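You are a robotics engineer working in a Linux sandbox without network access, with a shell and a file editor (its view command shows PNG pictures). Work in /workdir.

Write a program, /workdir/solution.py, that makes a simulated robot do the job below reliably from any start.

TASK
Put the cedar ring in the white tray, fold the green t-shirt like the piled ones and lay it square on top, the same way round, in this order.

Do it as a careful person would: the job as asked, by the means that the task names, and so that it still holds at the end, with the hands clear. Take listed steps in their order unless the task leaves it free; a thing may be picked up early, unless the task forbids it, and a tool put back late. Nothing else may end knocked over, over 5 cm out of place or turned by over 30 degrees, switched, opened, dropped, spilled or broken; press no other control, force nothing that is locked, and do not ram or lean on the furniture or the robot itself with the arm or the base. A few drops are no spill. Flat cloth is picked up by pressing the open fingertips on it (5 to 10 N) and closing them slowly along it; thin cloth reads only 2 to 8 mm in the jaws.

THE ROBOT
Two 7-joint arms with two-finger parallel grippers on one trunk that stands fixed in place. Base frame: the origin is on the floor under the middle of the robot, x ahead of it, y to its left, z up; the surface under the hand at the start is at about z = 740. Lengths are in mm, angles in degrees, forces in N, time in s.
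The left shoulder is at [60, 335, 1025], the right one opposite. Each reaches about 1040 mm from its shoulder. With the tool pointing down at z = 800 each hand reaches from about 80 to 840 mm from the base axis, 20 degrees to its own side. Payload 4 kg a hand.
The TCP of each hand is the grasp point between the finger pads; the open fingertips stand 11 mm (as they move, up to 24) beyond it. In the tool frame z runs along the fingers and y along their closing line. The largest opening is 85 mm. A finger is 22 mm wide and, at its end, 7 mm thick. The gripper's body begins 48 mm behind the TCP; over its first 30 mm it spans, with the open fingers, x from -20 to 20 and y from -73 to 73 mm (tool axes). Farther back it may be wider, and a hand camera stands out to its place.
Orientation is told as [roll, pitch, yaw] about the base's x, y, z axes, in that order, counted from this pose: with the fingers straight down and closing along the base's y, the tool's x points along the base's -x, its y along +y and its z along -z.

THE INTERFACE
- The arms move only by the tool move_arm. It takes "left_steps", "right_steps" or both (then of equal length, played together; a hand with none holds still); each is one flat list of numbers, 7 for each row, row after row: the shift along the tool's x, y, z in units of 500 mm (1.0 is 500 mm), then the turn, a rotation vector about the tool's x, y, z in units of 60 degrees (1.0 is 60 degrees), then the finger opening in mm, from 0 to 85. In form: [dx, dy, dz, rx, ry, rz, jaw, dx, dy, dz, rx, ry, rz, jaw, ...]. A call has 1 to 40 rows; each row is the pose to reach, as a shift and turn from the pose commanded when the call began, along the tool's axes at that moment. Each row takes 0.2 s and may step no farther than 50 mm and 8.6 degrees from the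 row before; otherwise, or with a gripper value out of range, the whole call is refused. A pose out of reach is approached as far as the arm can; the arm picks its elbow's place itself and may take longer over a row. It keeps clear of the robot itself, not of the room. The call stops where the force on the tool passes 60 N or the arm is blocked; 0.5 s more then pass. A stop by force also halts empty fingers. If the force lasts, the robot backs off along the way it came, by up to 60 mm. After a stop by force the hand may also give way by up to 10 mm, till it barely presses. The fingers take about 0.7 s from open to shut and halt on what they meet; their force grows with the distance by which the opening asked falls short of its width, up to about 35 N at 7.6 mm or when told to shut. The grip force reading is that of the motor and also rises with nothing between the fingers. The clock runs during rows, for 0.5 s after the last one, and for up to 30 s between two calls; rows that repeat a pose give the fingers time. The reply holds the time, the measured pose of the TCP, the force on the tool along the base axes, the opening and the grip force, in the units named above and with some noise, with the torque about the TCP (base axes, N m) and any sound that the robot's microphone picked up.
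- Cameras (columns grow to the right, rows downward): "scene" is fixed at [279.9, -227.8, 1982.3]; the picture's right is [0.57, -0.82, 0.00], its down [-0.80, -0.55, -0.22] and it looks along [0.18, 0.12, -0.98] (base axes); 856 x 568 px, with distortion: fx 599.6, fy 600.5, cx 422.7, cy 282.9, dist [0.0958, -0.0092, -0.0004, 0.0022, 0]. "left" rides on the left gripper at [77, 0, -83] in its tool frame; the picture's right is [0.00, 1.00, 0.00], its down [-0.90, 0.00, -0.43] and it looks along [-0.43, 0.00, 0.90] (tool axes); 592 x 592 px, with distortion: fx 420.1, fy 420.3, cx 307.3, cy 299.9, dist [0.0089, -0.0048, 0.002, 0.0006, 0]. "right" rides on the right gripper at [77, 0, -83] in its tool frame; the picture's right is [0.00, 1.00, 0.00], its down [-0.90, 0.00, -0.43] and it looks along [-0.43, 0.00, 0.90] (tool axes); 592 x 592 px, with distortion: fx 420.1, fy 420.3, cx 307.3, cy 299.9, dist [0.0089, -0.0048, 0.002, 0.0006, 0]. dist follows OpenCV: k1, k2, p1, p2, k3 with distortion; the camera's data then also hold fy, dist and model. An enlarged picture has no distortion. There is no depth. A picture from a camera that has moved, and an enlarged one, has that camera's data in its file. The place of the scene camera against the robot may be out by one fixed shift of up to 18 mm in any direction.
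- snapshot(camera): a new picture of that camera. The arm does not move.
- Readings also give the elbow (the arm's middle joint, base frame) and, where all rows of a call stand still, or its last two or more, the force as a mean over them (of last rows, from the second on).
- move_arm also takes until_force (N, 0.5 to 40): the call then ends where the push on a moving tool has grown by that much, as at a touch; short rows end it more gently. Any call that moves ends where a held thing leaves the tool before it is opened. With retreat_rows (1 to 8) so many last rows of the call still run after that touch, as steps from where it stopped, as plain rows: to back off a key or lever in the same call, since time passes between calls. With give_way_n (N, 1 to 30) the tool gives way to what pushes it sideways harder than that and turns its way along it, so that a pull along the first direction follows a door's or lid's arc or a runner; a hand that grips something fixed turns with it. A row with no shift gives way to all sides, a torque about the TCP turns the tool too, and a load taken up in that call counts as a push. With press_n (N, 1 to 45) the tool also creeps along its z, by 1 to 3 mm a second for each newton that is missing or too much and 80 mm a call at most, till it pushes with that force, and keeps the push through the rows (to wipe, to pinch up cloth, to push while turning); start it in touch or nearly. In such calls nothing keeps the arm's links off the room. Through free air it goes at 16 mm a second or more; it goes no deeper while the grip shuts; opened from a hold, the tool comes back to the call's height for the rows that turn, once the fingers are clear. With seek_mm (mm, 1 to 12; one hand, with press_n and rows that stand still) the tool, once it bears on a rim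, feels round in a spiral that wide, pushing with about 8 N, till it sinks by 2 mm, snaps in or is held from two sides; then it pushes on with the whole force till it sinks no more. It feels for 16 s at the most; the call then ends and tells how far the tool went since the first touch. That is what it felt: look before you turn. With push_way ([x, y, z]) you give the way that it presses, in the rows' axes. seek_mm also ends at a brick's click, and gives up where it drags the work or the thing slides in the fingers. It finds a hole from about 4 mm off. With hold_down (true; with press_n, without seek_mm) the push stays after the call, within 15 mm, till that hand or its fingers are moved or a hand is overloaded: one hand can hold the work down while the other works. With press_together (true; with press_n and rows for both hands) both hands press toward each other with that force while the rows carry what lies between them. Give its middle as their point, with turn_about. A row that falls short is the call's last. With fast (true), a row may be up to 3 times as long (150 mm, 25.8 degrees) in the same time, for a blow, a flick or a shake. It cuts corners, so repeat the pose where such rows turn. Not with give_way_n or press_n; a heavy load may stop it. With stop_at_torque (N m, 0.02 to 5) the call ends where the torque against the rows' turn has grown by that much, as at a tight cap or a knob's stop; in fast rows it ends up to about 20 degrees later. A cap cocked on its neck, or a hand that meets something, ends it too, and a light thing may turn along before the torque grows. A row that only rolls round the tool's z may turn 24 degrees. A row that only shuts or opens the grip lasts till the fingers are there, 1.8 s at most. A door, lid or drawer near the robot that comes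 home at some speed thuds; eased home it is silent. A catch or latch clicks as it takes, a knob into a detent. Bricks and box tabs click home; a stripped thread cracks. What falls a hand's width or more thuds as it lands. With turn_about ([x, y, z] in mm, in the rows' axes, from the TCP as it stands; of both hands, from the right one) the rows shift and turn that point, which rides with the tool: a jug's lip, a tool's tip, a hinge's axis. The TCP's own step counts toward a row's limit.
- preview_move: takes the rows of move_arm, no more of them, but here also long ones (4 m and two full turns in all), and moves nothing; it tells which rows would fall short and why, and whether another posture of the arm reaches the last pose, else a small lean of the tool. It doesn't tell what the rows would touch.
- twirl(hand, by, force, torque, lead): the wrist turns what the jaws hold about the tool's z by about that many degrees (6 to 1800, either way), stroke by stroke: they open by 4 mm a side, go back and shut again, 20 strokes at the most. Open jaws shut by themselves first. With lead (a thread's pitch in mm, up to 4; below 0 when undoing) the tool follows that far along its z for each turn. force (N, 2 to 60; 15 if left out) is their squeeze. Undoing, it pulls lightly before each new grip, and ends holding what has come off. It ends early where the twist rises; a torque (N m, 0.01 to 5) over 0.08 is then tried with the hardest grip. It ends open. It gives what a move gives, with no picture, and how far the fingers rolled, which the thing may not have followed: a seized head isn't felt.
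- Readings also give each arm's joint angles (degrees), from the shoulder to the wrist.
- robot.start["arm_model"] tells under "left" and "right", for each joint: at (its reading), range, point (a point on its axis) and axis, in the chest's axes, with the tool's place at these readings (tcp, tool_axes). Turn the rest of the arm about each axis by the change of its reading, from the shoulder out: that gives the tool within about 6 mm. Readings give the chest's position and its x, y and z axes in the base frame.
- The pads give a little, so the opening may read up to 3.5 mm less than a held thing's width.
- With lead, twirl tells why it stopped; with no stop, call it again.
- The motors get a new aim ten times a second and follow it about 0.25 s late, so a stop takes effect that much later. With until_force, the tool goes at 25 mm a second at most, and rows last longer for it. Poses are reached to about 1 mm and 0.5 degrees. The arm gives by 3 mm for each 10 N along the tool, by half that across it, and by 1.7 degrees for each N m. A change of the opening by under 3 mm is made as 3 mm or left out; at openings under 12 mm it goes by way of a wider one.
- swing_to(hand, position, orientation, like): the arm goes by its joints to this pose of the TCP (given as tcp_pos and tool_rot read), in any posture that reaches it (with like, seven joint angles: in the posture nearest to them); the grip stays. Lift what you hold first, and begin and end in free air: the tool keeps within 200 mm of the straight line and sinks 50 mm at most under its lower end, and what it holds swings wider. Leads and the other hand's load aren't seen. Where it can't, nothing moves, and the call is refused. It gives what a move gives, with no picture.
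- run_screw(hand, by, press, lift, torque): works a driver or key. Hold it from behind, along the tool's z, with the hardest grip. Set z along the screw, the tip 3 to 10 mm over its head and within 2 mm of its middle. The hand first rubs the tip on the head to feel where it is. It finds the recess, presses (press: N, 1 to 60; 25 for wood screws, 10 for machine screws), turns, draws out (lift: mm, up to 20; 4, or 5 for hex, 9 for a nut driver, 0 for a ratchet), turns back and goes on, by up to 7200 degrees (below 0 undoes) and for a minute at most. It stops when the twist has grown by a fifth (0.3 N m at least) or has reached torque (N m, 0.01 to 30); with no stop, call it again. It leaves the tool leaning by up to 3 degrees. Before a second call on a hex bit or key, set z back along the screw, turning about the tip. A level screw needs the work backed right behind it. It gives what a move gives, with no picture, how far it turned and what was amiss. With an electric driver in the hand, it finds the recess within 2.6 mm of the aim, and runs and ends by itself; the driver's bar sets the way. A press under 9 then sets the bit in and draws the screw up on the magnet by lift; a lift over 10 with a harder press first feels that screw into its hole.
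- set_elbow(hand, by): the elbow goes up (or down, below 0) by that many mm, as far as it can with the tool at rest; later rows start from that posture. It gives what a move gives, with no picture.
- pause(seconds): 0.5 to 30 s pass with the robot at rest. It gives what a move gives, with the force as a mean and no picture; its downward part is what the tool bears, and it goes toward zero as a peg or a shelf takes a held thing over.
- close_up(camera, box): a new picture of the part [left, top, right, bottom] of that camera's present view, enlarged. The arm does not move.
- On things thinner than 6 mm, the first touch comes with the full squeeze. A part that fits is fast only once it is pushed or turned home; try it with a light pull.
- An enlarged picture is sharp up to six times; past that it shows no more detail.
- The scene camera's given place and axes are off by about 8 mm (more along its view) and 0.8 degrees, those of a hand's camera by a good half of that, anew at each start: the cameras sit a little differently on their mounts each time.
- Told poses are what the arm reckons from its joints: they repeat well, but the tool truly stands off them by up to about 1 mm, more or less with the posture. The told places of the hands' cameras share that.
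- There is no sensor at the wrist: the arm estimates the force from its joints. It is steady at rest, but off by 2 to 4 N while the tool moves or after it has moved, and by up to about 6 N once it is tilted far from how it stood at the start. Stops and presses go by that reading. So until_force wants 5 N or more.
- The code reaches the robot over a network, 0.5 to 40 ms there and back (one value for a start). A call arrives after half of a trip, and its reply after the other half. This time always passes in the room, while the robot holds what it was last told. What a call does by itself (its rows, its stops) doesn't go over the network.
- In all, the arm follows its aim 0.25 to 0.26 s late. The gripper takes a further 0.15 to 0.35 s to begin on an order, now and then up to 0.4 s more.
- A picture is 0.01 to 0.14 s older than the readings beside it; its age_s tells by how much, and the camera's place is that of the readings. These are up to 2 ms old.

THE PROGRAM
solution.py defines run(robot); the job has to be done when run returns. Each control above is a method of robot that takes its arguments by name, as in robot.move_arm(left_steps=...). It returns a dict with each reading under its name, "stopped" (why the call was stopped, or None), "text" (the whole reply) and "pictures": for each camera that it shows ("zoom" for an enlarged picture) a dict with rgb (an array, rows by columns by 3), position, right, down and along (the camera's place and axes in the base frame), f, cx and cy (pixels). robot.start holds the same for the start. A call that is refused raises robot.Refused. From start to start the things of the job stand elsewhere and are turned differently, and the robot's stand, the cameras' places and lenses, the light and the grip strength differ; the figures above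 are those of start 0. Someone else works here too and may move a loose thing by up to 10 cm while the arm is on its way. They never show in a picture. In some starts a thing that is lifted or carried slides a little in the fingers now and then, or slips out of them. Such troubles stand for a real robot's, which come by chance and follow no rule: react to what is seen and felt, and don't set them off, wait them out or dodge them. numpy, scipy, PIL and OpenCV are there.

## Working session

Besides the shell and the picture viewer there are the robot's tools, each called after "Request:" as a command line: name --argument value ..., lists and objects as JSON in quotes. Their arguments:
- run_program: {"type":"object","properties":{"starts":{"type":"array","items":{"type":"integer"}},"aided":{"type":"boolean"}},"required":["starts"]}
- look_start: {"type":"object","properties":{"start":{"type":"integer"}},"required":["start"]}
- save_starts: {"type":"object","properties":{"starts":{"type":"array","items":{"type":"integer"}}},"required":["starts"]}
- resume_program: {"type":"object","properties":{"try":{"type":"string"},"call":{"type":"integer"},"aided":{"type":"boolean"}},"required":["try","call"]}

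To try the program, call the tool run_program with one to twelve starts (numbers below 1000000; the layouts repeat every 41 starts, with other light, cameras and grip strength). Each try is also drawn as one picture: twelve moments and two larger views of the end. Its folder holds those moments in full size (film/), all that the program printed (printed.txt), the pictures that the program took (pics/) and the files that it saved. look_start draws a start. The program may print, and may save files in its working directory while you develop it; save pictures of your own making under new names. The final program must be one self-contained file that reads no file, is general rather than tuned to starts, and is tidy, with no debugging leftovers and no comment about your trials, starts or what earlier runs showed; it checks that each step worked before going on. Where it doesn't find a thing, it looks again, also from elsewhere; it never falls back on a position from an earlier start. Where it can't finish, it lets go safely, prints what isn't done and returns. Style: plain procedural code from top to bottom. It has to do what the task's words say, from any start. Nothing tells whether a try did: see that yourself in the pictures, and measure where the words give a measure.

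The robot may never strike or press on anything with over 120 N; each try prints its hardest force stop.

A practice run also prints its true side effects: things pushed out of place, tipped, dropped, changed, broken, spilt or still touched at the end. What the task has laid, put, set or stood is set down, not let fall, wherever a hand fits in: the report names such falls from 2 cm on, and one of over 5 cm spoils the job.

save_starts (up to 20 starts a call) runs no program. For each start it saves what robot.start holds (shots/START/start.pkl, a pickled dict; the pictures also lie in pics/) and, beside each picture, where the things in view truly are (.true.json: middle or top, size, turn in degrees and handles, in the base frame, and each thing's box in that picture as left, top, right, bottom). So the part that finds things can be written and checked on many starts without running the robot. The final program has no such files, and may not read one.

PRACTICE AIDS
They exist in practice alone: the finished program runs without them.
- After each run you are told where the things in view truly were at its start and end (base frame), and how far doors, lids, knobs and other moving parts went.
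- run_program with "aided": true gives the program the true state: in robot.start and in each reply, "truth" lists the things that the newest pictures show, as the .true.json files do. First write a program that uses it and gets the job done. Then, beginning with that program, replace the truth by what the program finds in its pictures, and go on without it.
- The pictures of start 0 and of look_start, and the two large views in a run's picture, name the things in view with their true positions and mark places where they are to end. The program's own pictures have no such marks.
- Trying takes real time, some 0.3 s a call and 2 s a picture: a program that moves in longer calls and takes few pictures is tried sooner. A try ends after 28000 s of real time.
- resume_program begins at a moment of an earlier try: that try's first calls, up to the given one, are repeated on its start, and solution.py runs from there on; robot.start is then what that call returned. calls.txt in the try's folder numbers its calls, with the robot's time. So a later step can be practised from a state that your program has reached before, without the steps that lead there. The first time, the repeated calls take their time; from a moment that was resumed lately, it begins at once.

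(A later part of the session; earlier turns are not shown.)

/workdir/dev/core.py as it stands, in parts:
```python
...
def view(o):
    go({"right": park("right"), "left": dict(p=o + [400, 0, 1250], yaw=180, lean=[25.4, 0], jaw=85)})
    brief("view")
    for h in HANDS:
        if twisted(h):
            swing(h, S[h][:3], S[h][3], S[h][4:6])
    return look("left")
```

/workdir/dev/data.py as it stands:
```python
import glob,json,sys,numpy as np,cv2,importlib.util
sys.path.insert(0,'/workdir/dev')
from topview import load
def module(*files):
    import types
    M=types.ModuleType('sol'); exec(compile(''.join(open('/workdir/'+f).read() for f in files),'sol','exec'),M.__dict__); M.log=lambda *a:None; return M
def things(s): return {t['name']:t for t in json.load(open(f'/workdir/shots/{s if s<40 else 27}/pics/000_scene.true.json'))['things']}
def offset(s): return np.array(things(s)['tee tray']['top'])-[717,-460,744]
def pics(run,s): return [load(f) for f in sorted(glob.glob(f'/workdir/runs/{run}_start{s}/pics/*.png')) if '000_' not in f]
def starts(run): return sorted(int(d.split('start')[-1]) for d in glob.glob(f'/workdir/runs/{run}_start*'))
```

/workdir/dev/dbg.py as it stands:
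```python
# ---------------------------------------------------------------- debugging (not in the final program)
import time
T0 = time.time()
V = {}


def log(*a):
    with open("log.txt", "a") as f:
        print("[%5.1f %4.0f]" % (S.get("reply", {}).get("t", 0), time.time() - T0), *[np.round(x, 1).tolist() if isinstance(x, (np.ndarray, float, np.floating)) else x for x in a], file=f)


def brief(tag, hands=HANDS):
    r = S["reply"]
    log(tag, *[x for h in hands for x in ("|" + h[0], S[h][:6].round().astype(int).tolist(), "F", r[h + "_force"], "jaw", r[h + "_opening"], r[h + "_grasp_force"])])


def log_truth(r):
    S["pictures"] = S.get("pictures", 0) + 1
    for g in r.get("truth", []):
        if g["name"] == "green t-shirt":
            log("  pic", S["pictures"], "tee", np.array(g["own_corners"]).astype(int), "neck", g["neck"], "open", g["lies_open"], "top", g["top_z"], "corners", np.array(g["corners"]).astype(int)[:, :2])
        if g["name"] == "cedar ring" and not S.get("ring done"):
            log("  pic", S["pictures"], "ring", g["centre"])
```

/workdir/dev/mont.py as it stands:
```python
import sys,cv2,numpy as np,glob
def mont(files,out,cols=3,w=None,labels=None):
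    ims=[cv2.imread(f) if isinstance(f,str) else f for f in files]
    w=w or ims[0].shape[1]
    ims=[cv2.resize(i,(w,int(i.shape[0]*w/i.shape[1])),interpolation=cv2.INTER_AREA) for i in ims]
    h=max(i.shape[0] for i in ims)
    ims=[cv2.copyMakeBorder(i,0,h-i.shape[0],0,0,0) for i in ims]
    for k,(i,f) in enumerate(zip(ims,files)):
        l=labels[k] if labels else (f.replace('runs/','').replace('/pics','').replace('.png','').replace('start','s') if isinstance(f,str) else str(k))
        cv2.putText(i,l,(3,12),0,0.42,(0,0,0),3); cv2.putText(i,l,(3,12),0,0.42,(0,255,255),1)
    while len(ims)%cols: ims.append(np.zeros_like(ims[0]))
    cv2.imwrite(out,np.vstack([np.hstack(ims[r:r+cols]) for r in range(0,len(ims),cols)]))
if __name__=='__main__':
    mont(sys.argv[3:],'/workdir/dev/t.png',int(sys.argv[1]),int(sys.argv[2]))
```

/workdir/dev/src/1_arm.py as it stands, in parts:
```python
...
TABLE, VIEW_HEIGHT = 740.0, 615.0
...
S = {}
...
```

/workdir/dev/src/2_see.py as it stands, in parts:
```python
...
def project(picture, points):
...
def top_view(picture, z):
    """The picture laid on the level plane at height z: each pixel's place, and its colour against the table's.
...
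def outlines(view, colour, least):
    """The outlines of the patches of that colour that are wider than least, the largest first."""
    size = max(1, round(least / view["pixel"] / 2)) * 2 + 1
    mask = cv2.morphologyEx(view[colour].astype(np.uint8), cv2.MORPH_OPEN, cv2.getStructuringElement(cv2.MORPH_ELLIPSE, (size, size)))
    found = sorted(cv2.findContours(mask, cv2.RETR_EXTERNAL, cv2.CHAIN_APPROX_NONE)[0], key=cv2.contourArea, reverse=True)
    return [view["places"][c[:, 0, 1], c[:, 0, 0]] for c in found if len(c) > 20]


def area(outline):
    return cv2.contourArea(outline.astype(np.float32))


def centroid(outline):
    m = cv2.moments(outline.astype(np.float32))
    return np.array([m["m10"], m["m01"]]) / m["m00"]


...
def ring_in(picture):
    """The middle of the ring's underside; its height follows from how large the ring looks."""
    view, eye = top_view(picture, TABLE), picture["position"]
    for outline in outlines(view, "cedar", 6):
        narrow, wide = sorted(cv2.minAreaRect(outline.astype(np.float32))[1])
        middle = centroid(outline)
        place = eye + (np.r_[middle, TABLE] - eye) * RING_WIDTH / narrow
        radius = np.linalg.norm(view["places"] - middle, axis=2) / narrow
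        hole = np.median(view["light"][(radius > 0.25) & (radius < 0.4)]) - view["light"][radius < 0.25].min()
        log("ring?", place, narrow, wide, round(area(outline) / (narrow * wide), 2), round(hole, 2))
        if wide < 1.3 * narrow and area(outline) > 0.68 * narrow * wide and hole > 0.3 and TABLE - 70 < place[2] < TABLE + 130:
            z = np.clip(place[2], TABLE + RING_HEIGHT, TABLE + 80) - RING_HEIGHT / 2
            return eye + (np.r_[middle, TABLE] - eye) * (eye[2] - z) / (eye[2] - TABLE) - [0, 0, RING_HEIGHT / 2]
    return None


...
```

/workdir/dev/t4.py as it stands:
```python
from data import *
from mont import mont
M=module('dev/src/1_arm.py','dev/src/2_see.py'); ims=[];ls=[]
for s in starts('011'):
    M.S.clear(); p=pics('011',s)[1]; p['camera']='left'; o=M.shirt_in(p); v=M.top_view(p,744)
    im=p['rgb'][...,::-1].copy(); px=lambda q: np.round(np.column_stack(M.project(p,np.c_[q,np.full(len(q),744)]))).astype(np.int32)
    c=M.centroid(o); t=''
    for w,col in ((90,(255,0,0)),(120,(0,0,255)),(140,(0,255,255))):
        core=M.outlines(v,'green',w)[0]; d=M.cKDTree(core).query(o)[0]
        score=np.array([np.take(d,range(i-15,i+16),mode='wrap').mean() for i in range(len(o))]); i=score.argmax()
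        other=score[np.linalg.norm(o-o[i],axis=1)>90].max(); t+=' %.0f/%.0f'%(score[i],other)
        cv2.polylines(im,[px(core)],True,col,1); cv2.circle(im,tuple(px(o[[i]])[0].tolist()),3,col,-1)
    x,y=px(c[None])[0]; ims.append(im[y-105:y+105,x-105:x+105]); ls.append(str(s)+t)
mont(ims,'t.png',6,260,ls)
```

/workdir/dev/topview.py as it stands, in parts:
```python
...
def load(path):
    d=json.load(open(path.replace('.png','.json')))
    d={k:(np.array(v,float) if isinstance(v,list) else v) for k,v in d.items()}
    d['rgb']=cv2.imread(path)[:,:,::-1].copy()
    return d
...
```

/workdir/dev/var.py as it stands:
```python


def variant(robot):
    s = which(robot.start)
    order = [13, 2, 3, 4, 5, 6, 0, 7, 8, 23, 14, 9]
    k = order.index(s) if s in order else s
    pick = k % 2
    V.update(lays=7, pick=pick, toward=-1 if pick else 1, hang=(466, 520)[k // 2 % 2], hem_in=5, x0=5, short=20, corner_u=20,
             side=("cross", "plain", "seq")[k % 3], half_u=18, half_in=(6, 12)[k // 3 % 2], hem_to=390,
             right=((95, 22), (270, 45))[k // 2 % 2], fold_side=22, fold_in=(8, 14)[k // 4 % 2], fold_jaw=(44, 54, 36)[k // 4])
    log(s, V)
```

View /workdir/dev/t.png

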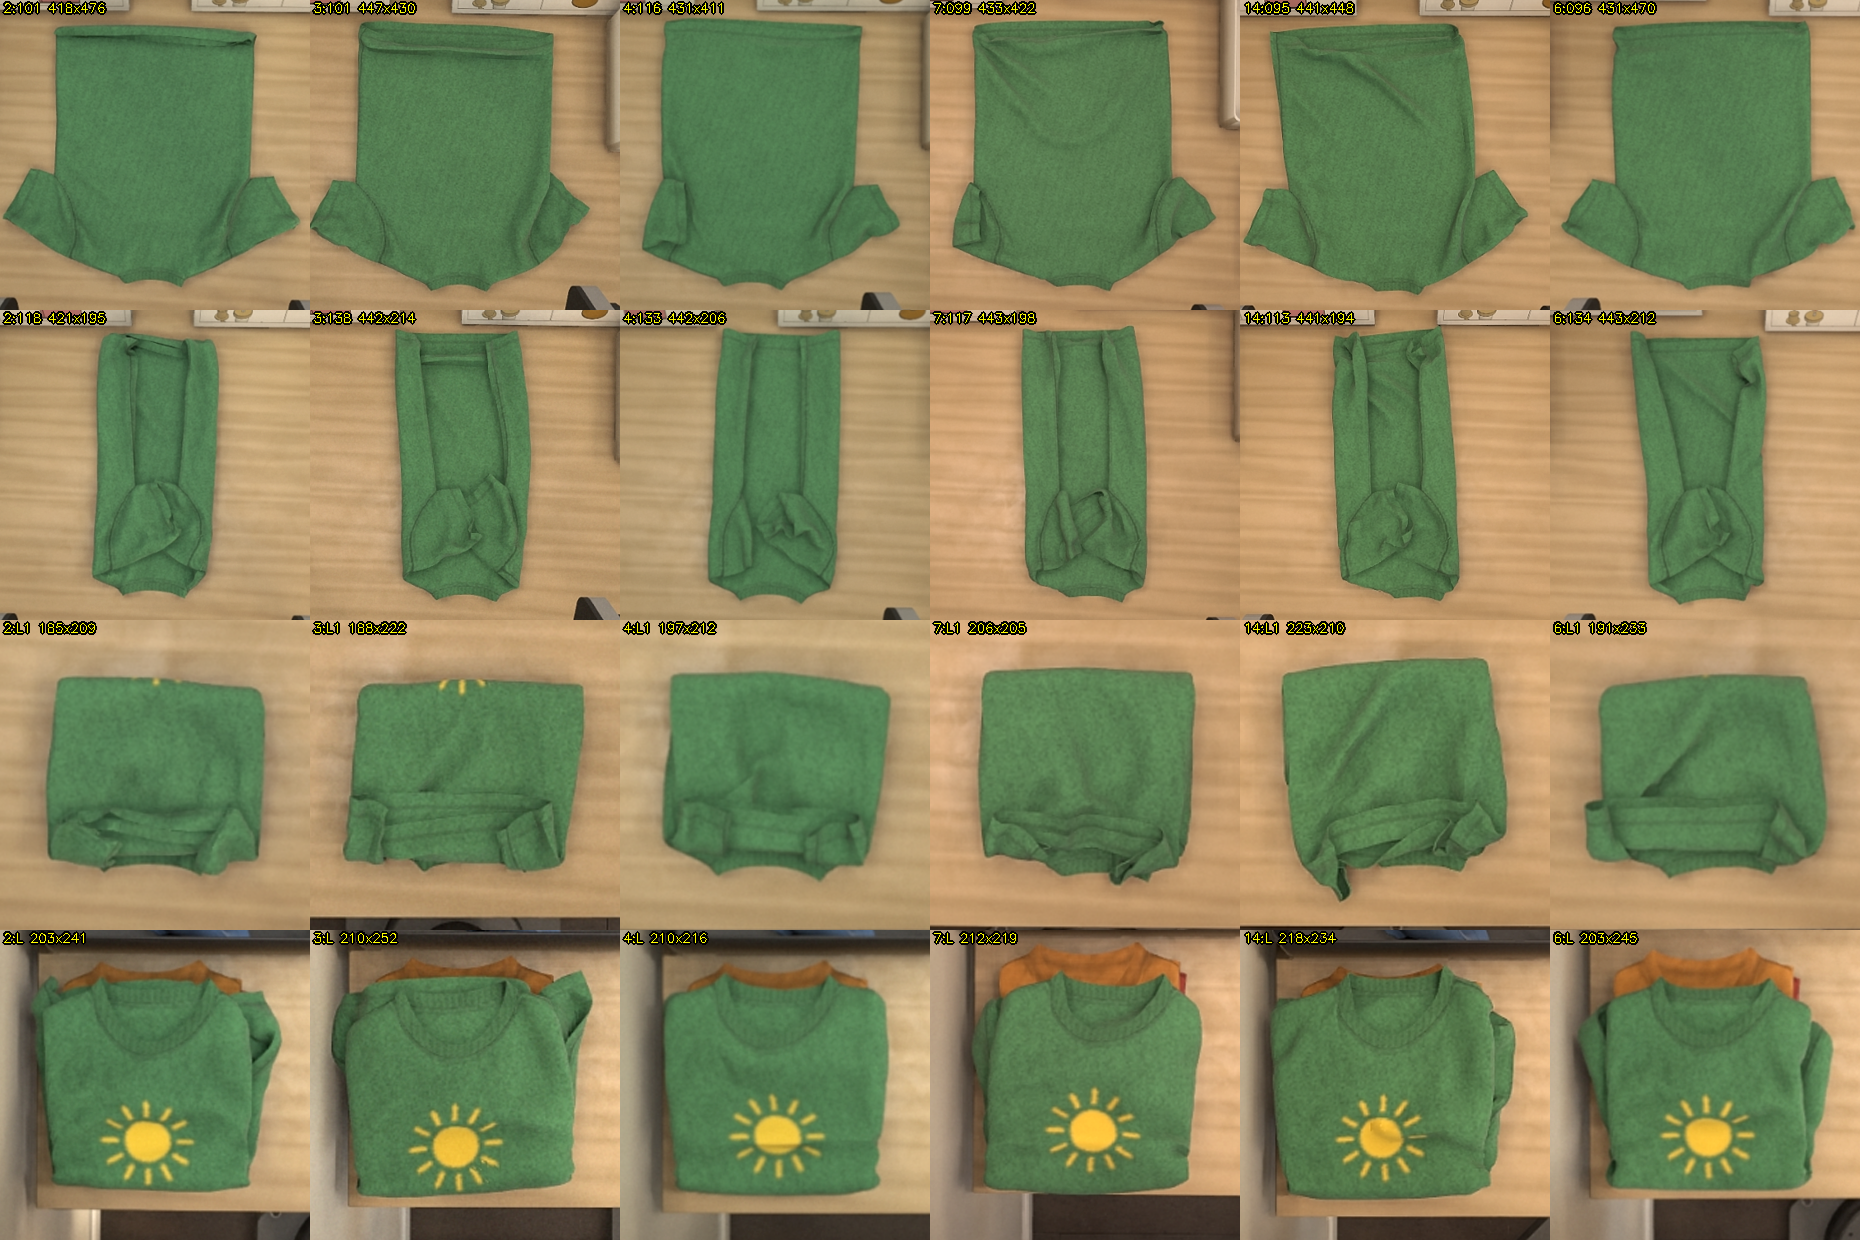

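```bash
cd /workdir/dev; python - <<'E'
s=open('src/2_see.py').read()
a=s.index('        radius = np.linalg.norm(view["places"] - middle'); b=s.index('            z = np.clip(place[2]')
s=s[:a]+'''        round_enough = wide < 1.3 * narrow and 0.7 < area(outline) / (narrow * wide) < 0.86
        if round_enough and abs(place[2] - TABLE - 30) < 90 and S["front"] < place[0] < S["back"]:
'''+s[b:]
open('src/2_see.py','w').write(s)
s=open('t4.py').read().replace("((90,(255,0,0)),(120,(0,0,255)),(140,(0,255,255)))","((80,(255,0,0)),(100,(0,0,255)),(120,(0,255,255)))"); open('t4.py','w').write(s)
E
cat > t5.py <<'E'
from data import *
import re
M=module('dev/src/1_arm.py','dev/src/2_see.py'); run=sys.argv[1]
for s in starts(run):
    L=open(f'/workdir/runs/{run}_start{s}/log.txt').read(); o=offset(s)
    fs=[f for f in sorted(glob.glob(f'/workdir/runs/{run}_start{s}/pics/*.png')) if '000_' not in f]
    truth={int(a):np.array(eval(b)) for a,b in re.findall(r'pic (\d+) ring (\[.*\])',L)}
    M.S.clear(); M.S.update(front=335+o[0],back=833+o[0]); out=[]
    for k,f in enumerate(fs[:max(truth)],1):
        p=load(f); p['camera']=f.split('_')[-1][:-4]; r=M.ring_in(p)
        out.append(('-' if k not in truth else 'miss%d'%k) if r is None else 'FALSE%d'%k if k not in truth else '%.0f'%np.linalg.norm((r-truth[k])[:2]))
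    print(s,' '.join(out))
E
python t5.py 012; python t4.py && echo ok
```

```text
0 6 miss2 miss3 miss4 miss5 4 6 2 miss9 7 5 5
2 miss1 miss2 miss3 miss4 miss5 7 8 6 8 9 8 8 miss13
3 miss1 miss2 miss3 miss4 miss5 7 3 7 9 4 6 5
4 miss1 miss2 miss3 miss4 miss5 6 4 6 7 5 4 6 5 8 miss15
5 miss1 miss2 miss3 miss4 miss5 6 1 6 2 4 5 5
6 20 miss2 miss3 miss4 miss5 9 6 408 miss9 2 7 miss12
7 miss1 miss2 miss3 miss4 miss5 6 12 8 8 6 6 6
8 miss1 miss2 miss3 miss4 miss5 6 4 8 3 5 8 9
9 miss1 miss2 miss3 miss4 miss5 3 4 0 2 2 5 miss12
13 22 miss2 miss3 miss4 miss5 5 4 6 2 3 7 1 4 4 5
14 26 miss2 miss3 miss4 miss5 5 5 5 17 7 12 12
23 miss1 miss2 miss3 miss4 miss5 7 4 5 5 5 10 6 5 miss14 6 miss16 miss17 miss18 miss19 miss20 miss21 12 miss23
ok
```

```bash
cd /workdir/dev; cp t.png m0.png; cat > t6.py <<'E'
from data import *
from mont import mont
M=module('dev/src/1_arm.py','dev/src/2_see.py'); ims=[];ls=[]
for s,k in ((2,13),(4,15),(6,8),(6,12),(9,12),(23,16)):
    o=offset(s); fs=[f for f in sorted(glob.glob(f'/workdir/runs/012_start{s}/pics/*.png')) if '000_' not in f]
    M.S.clear()
    for j,f in enumerate(fs[:k]):
        p=load(f); p['camera']=f.split('_')[-1][:-4]
        if j in (0,4,k-1): v=M.top_view(p,740)
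    im=p['rgb'][...,::-1].copy(); px=lambda q: np.round(np.column_stack(M.project(p,np.c_[q,np.full(len(q),740)]))).astype(np.int32)
    for c in M.outlines(v,'cedar',6):
        cv2.polylines(im,[px(c)],True,(255,0,0),1); a,b=sorted(cv2.minAreaRect(c.astype(np.float32))[1])
        if a>35: print(s,k,M.centroid(c).round()-o[:2],round(a),round(b),round(M.area(c)/a/b,2))
    ims.append(im[:390,100:490]); ls.append(f'{s}:{k}')
mont(ims,'t.png',6,260,ls); cv2.imwrite('t.png',np.vstack([cv2.imread('m0.png'),cv2.imread('t.png')]))
E
python t6.py
```

```text
2 13 [ 764. -834.] 45 127 0.49
2 13 [ 438. -482.] 37 74 0.93
2 13 [ 696. -453.] 43 48 0.83
4 15 [ 444. -482.] 38 75 0.92
4 15 [ 706. -446.] 43 48 0.81
6 8 [872. 160.] 57 70 0.84
6 8 [412. 129.] 46 48 0.79
6 12 [ 444. -494.] 39 75 0.92
6 12 [ 738. -814.] 38 138 0.47
6 12 [ 700. -475.] 43 48 0.82
9 12 [ 447. -490.] 38 74 0.92
9 12 [ 709. -463.] 43 48 0.83
23 16 [ 436. -486.] 37 73 0.91
23 16 [ 683. -463.] 42 46 0.81
23 16 [ 758. -838.] 48 60 0.53
```

View /workdir/dev/t.png

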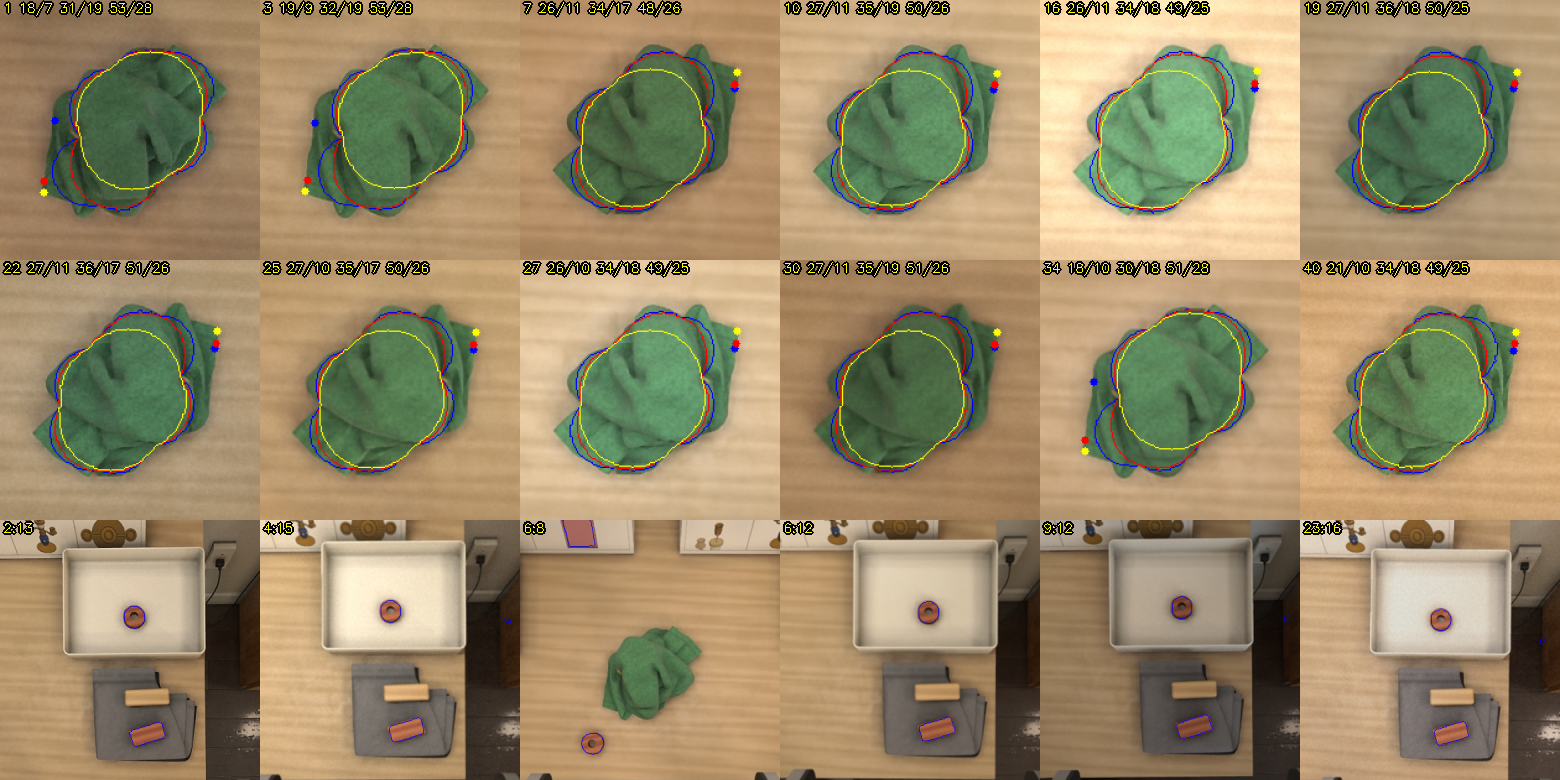

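```bash
cd /workdir; cat dev/build.sh; wc -l dev/src/* dev/*.py
```

```text
cd /workdir/dev; cat src/1_arm.py dbg.py src/2_see.py src/3_ring.py src/4_shirt.py which.py var.py > ../solution.py
   279 dev/src/1_arm.py
   218 dev/src/2_see.py
   133 dev/src/3_ring.py
   251 dev/src/4_shirt.py
    17 dev/a.py
   289 dev/core.py
   289 dev/core_009.py
    16 dev/crop.py
    10 dev/data.py
    25 dev/dbg.py
    20 dev/e1.py
    29 dev/e2.py
    49 dev/e3.py
    69 dev/e4.py
   176 dev/e5.py
   209 dev/e6.py
    40 dev/e7.py
    55 dev/flat.py
    29 dev/kin.py
   247 dev/lib.py
    83 dev/lib2.py
    18 dev/m6.py
    41 dev/m7.py
    53 dev/mock.py
    14 dev/mont.py
    13 dev/ov.py
     9 dev/ov2.py
    28 dev/s1.py
    21 dev/sheet.py
    18 dev/t1.py
    18 dev/t2.py
    22 dev/t3.py
    14 dev/t4.py
    12 dev/t5.py
    15 dev/t6.py
    28 dev/topview.py
    11 dev/var.py
     6 dev/which.py
  2874 total
```

```bash
cd /workdir/dev; cat src/1_arm.py; cat dbg.py; cat which.py var.py
```

```text
"""Puts the cedar ring in the white tray, folds the green t-shirt and lays it on the pile.

Lengths are in mm and angles in degrees, in the base frame. The pose of a hand is
[x, y, z of the shut fingertips, yaw, lean along x, lean along y, opening].
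"""
import cv2
import numpy as np
from scipy.spatial import cKDTree
from scipy.spatial.distance import cdist
from scipy.spatial.transform import Rotation as Rot

HANDS = ("left", "right")
SIDE = {"left": 1.0, "right": -1.0}
DOWN = np.diag([-1.0, 1.0, -1.0])
UPPER_ARM, FOREARM, HAND_LENGTH, FINGER, REACH = 420.8, 314.4, 333.5, 24.0, 712.0
CAMERA_PLACE, CAMERA_TILT = np.array([77.0, 0.0, -83.0 - FINGER]), 25.4
TABLE, VIEW_HEIGHT = 740.0, 615.0
RING_WIDTH, RING_HEIGHT = 48.0, 16.0

# One half of the flat shirt, from the hem round the sleeve to the collar: [along, across].
HALF_SHIRT = np.array([[0, 158], [248, 160], [245, 200], [315, 238], [395, 137], [430, 60], [438, 52], [427, 30]], float)
SHIRT = np.vstack([HALF_SHIRT, HALF_SHIRT[::-1] * [1, -1]])
SHIRT_LENGTH, HEM_WIDTH = SHIRT[:, 0].max(), 2 * SHIRT[0, 1]

# What is known at the moment: the robot, its last reply, the hands' poses and what has been seen.
S = {}


class Trouble(Exception):
    """A step did not go as planned."""


# ---------------------------------------------------------------- geometry

def length(v):
    return float(np.linalg.norm(v))


def unit(v):
    return np.asarray(v, float) / (length(v) + 1e-9)


def heading(v):
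    return np.degrees(np.arctan2(v[1], v[0]))


def way(angle):
    return np.array([np.cos(np.radians(angle)), np.sin(np.radians(angle))])


def frame(angle):
    return np.array([way(angle), way(angle + 90)])


def wrap(angle, period=360.0):
    return (angle + period / 2) % period - period / 2


def arccos(value):
    return np.degrees(np.arccos(np.clip(value, -1, 1)))


def tool_axes(yaw, lean):
    tilt = cv2.Rodrigues(np.radians([lean[1], -lean[0], 0.0]))[0]
    return tilt @ cv2.Rodrigues(np.radians([0.0, 0.0, yaw]))[0] @ DOWN


def axes(pose):
    return tool_axes(pose[3], pose[4:6])


def tcp(pose):
    return pose[:3] - FINGER * axes(pose)[:, 2]


def drawn_back(jaw):
    """How far the open fingertips stand behind the shut ones."""
    return 13.0 * (jaw / 85.0) ** 2


# ---------------------------------------------------------------- reach of the arms

def shoulder(hand):
    return np.array([60.0, 335.0 * SIDE[hand], 1025.0])


def bearing(hand, xy):
    return heading(xy[:2] - shoulder(hand)[:2])


def posture(hand, pose):
    """Bearing, shoulder, elbow and wrist angles of the elbow-up arm, and the wrist's distance."""
    along = axes(pose)[:, 2]
    d = pose[:3] - HAND_LENGTH * along - shoulder(hand)
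    span = min(length(d), UPPER_ARM + FOREARM - 1)
    elbow = 180 - arccos((UPPER_ARM ** 2 + FOREARM ** 2 - span ** 2) / (2 * UPPER_ARM * FOREARM))
    upper = arccos(unit(d)[2]) - arccos((UPPER_ARM ** 2 + span ** 2 - FOREARM ** 2) / (2 * UPPER_ARM * span))
    rise, run_out = way(upper + elbow)
    return heading(d), upper, elbow, arccos(np.r_[run_out * unit(d[:2]), rise] @ along), length(d)


def overreach(hand, pose):
    """1 where the pose is too far for the arm, -1 where it is too near, else 0."""
    *_, wrist, far = posture(hand, pose)
    return 1 if far > REACH or wrist > 110 else -1 if far < 262 else 0


def reachable(hand, pose):
    """The pose, leaned from or toward the shoulder as far as the arm needs."""
    pose = np.array(pose, float)
    stretched = way(bearing(hand, pose)) * arccos(unit(shoulder(hand) - pose[:3])[2])
    for _ in range(120):
        excess = overreach(hand, pose)
        if not excess or length(stretched - pose[4:6]) < 1:
            break
        pose[4:6] += excess * unit(stretched - pose[4:6])
    return pose


def elbow_place(hand, pose):
    out, upper, *_ = posture(hand, pose)
    return shoulder(hand) + UPPER_ARM * np.r_[way(upper)[1] * way(out), way(upper)[0]]


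def arm_line(hand, pose):
    """Points along the middle of the arm, from the shoulder to the gripper."""
    along = axes(pose)[:, 2]
    joints = [shoulder(hand), elbow_place(hand, pose), pose[:3] - HAND_LENGTH * along, pose[:3] - 94 * along]
    return np.vstack([np.linspace(a, b, 12) for a, b in zip(joints, joints[1:])])


def clearance(poses):
    return cdist(*[arm_line(h, poses[h]) for h in HANDS]).min() if len(poses) == 2 else np.inf


def feasible(poses):
    """The poses within reach, with the wrists leaned apart where the arms come close."""
    poses = {h: reachable(h, q) for h, q in poses.items()}
    for _ in range(20):
        if clearance(poses) > 125:
            break
        poses = {h: reachable(h, q - [0, 0, 0, 0, 0, 1.5 * SIDE[h], 0]) for h, q in poses.items()}
    return poses


def grip_pose(hand, point, closing):
    """A pose with both fingertips level, closing along that heading or as near to it as the reach allows."""
    natural = bearing(hand, point) + 180
    wanted = natural + wrap(closing + 90 - natural, 180)
    for share in np.linspace(0, 1, 7):
        yaw = wanted + share * (natural - wanted)
        for lean in np.arange(0, 26 + 30 * share, 2.0):
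            pose = np.r_[point, yaw, -lean * way(yaw), 0.0]
            if overreach(hand, pose) <= 0:
                return pose
    raise Trouble(f"the {hand} hand does not reach the place")


# ---------------------------------------------------------------- moving

def note(reply, hands):
    """Keeps the reply, and takes these hands' poses from its readings."""
    S["reply"] = reply
    for h in hands:
        R = Rot.from_euler("xyz", reply[h + "_tool_rot"], degrees=True).as_matrix() @ DOWN
        lean = unit(R[:2, 2]) * arccos(-R[2, 2])
        yaw = -heading((tool_axes(0.0, lean).T @ R)[:2, 0])
        S[h] = np.r_[reply[h + "_tcp_pos"] + FINGER * R[:, 2], S[h][3] + wrap(yaw - S[h][3]), lean, S[h][6]]


def opening(hand):
    return S["reply"][hand + "_opening"]


def row(hand, pose):
    R = axes(S[hand])
    turn = Rot.from_matrix(R.T @ axes(pose)).as_rotvec(degrees=True)
    return np.r_[R.T @ (tcp(pose) - tcp(S[hand])) / 500.0, turn / 60.0, pose[6]].tolist()


def between(now, aim, step, least=1):
    """Poses from now to aim for the hands together, each within one row of the one before."""
    shift = max(length(aim[h][:3] - now[h][:3]) for h in aim)
    turn = max(length(aim[h][3:6] - now[h][3:6]) for h in aim)
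    n = max(least, int(np.ceil(max(shift / step, turn / 8.0) - 1e-6)))
    return [{h: np.r_[(now[h] + (aim[h] - now[h]) * k / n)[:6], aim[h][6]] for h in aim} for k in range(1, n + 1)]


def go(*legs, step=45.0, pressing=False, **options):
    """Moves along the legs and tells whether a touch that was asked for ended the move.

    A leg is {hand: {p, by, yaw, lean or jaw: value}}, with its own "step" or least "rows" if wanted.
    """
    hands = [h for h in HANDS if any(h in leg for leg in legs)]
    path = [{h: S[h] for h in hands}]
    for leg in legs:
        aim = {h: path[-1][h].copy() for h in hands}
        for h in hands:
            change = leg.get(h, {})
            for key, part in (("p", slice(0, 3)), ("yaw", 3), ("lean", slice(4, 6)), ("jaw", 6)):
                aim[h][part] = change.get(key, aim[h][part])
            aim[h][:3] += change.get("by", 0.0)
        for poses in between(path[-1], aim, leg.get("step", step), leg.get("rows", 1)):
            path += between(path[-1], feasible(poses), 46.0)
    for i in range(1, len(path), 40):
        part = path[i:i + 40]
        steps = {h + "_steps": [v for poses in part for v in row(h, poses[h])] for h in hands}
        reply = S["robot"].move_arm(**steps, **options)
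        S.update(part[-1])
        fault = reply["stopped"] or next((f"{key}: {reply[key]}" for key in reply if "out of reach" in key), None)
        note(reply, hands if fault or not pressing else ())
        if fault and "as much as was asked" in fault:
            return True
        if fault:
            log("!!", fault, [reply[h + "_joint angles"] for h in HANDS], {h: S[h].round().tolist() for h in hands})
            raise Trouble(fault)
    return False


def each(hands, **change):
    return {h: change for h in hands}


def still(hands, rows=2):
    return {**each(hands), "rows": rows}


def at(pose, up=0.0, jaw=None):
    return dict(p=pose[:3] + [0, 0, up], yaw=pose[3], lean=pose[4:6], jaw=pose[6] if jaw is None else jaw)


def swing(hand, pose):
    """Goes to the pose by the joints, with the elbow up."""
    out, upper, elbow, wrist, _ = posture(hand, pose)
    like = np.array([-SIDE[hand] * out, upper, 0.0, elbow, 0.0, wrist, SIDE[hand] * (180 + out - pose[3])])
    angles = Rot.from_matrix(axes(pose) @ DOWN.T).as_euler("xyz", degrees=True)
    reply = S["robot"].swing_to(hand=hand, position=tcp(pose).tolist(), orientation=angles.tolist(), like=like.tolist())
    S[hand] = np.r_[pose[:6], S[hand][6]]
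    note(reply, [hand])
    log("swing", hand, reply[hand + "_joint angles"])


def rest_pose(hand):
    return np.array([400.0, 380.0 * SIDE[hand], TABLE + 316, 180.0, 0.0, 0.0, 85.0])


def untwist():
    """Brings an elbow that has drifted sideways back up."""
    for h in HANDS:
        if length(S["reply"][h + "_elbow"] - elbow_place(h, S[h])) > 80:
            swing(h, S[h])


def pinch(poses, jaw, press=8.0):
    """Presses the open fingertips on the cloth and shuts them; tells whether every hand has cloth."""
    sink = dict.fromkeys(poses, 0.0)

    def leg(gap, up):
        return {h: at(q, up + 4 * abs(axes(q)[2, 0]) - drawn_back(gap) - sink[h], gap) for h, q in poses.items()}

    go(leg(jaw, 130), leg(jaw, 25), still(poses))
    free = {h: S["reply"][h + "_force"][2] for h in poses}
    go({**leg(jaw, 10), "step": 15}, {**leg(jaw, 0), "step": 5}, still(poses), pressing=True)
    brief("touch", poses)
    for h in poses:
        sink[h] = np.clip(0.4 * (press + free[h] - S["reply"][h + "_force"][2]), -3.0, 4.0)
    go(leg(jaw, 0), leg(0.45 * jaw, 0), leg(0, 0), still(poses, 1), pressing=True)
    brief("shut %s" % np.round(list(sink.values()), 1), poses)
    return holding(poses)


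def holding(hands):
    return all(opening(h) > 1.2 for h in hands)


def let_go(hands, jaw=30.0):
    go({**each(hands, jaw=jaw), "rows": 2}, {**each(hands, by=[0, 0, 30]), "step": 15}, each(hands, by=[0, 0, 100]))


# ---------------------------------------------------------------- debugging (not in the final program)
import time
T0 = time.time()
V = {}


def log(*a):
    with open("log.txt", "a") as f:
        print("[%5.1f %4.0f]" % (S.get("reply", {}).get("t", 0), time.time() - T0), *[np.round(x, 1).tolist() if isinstance(x, (np.ndarray, float, np.floating)) else x for x in a], file=f)


def brief(tag, hands=HANDS):
    r = S["reply"]
    log(tag, *[x for h in hands for x in ("|" + h[0], S[h][:6].round().astype(int).tolist(), "F", r[h + "_force"], "jaw", r[h + "_opening"], r[h + "_grasp_force"])])


def log_truth(r):
    S["pictures"] = S.get("pictures", 0) + 1
    for g in r.get("truth", []):
        if g["name"] == "green t-shirt":
            log("  pic", S["pictures"], "tee", np.array(g["own_corners"]).astype(int), "neck", g["neck"], "open", g["lies_open"], "top", g["top_z"], "corners", np.array(g["corners"]).astype(int)[:, :2])
        if g["name"] == "cedar ring" and not S.get("ring done"):
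            log("  pic", S["pictures"], "ring", g["centre"])




def which(start):
    d = {(523, 148): 0, (413, 203): 1, (431, 160): 2, (491, 390): 3, (466, 420): 4, (435, 326): 5, (444, 122): 6, (427, 336): 7, (494, 360): 8, (404, 219): 9, (441, 318): 10, (417, 194): 11, (407, 213): 12, (502, 209): 13, (414, 199): 14, (438, 141): 15, (516, 383): 16, (450, 429): 17, (447, 310): 18, (438, 137): 19, (500, 406): 20, (430, 332): 21, (426, 173): 22, (459, 292): 23, (486, 242): 24, (481, 253): 25, (492, 232): 26, (428, 168): 27, (411, 206): 28, (408, 212): 29, (421, 185): 30, (424, 177): 31, (508, 192): 32, (409, 209): 33, (499, 379): 34, (402, 223): 35, (530, 324): 36, (415, 197): 37, (417, 193): 38, (424, 181): 39}
    p = start["left_tcp_pos"]
    return d[min(d, key=lambda k: abs(k[0] - p[0]) + abs(k[1] - p[1]))]


def variant(robot):
    s = which(robot.start)
    order = [13, 2, 3, 4, 5, 6, 0, 7, 8, 23, 14, 9]
    k = order.index(s) if s in order else s
    pick = k % 2
    V.update(lays=7, pick=pick, toward=-1 if pick else 1, hang=(466, 520)[k // 2 % 2], hem_in=5, x0=5, short=20, corner_u=20,
             side=("cross", "plain", "seq")[k % 3], half_u=18, half_in=(6, 12)[k // 3 % 2], hem_to=390,
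             right=((95, 22), (270, 45))[k // 2 % 2], fold_side=22, fold_in=(8, 14)[k // 4 % 2], fold_jaw=(44, 54, 36)[k // 4])
    log(s, V)
```

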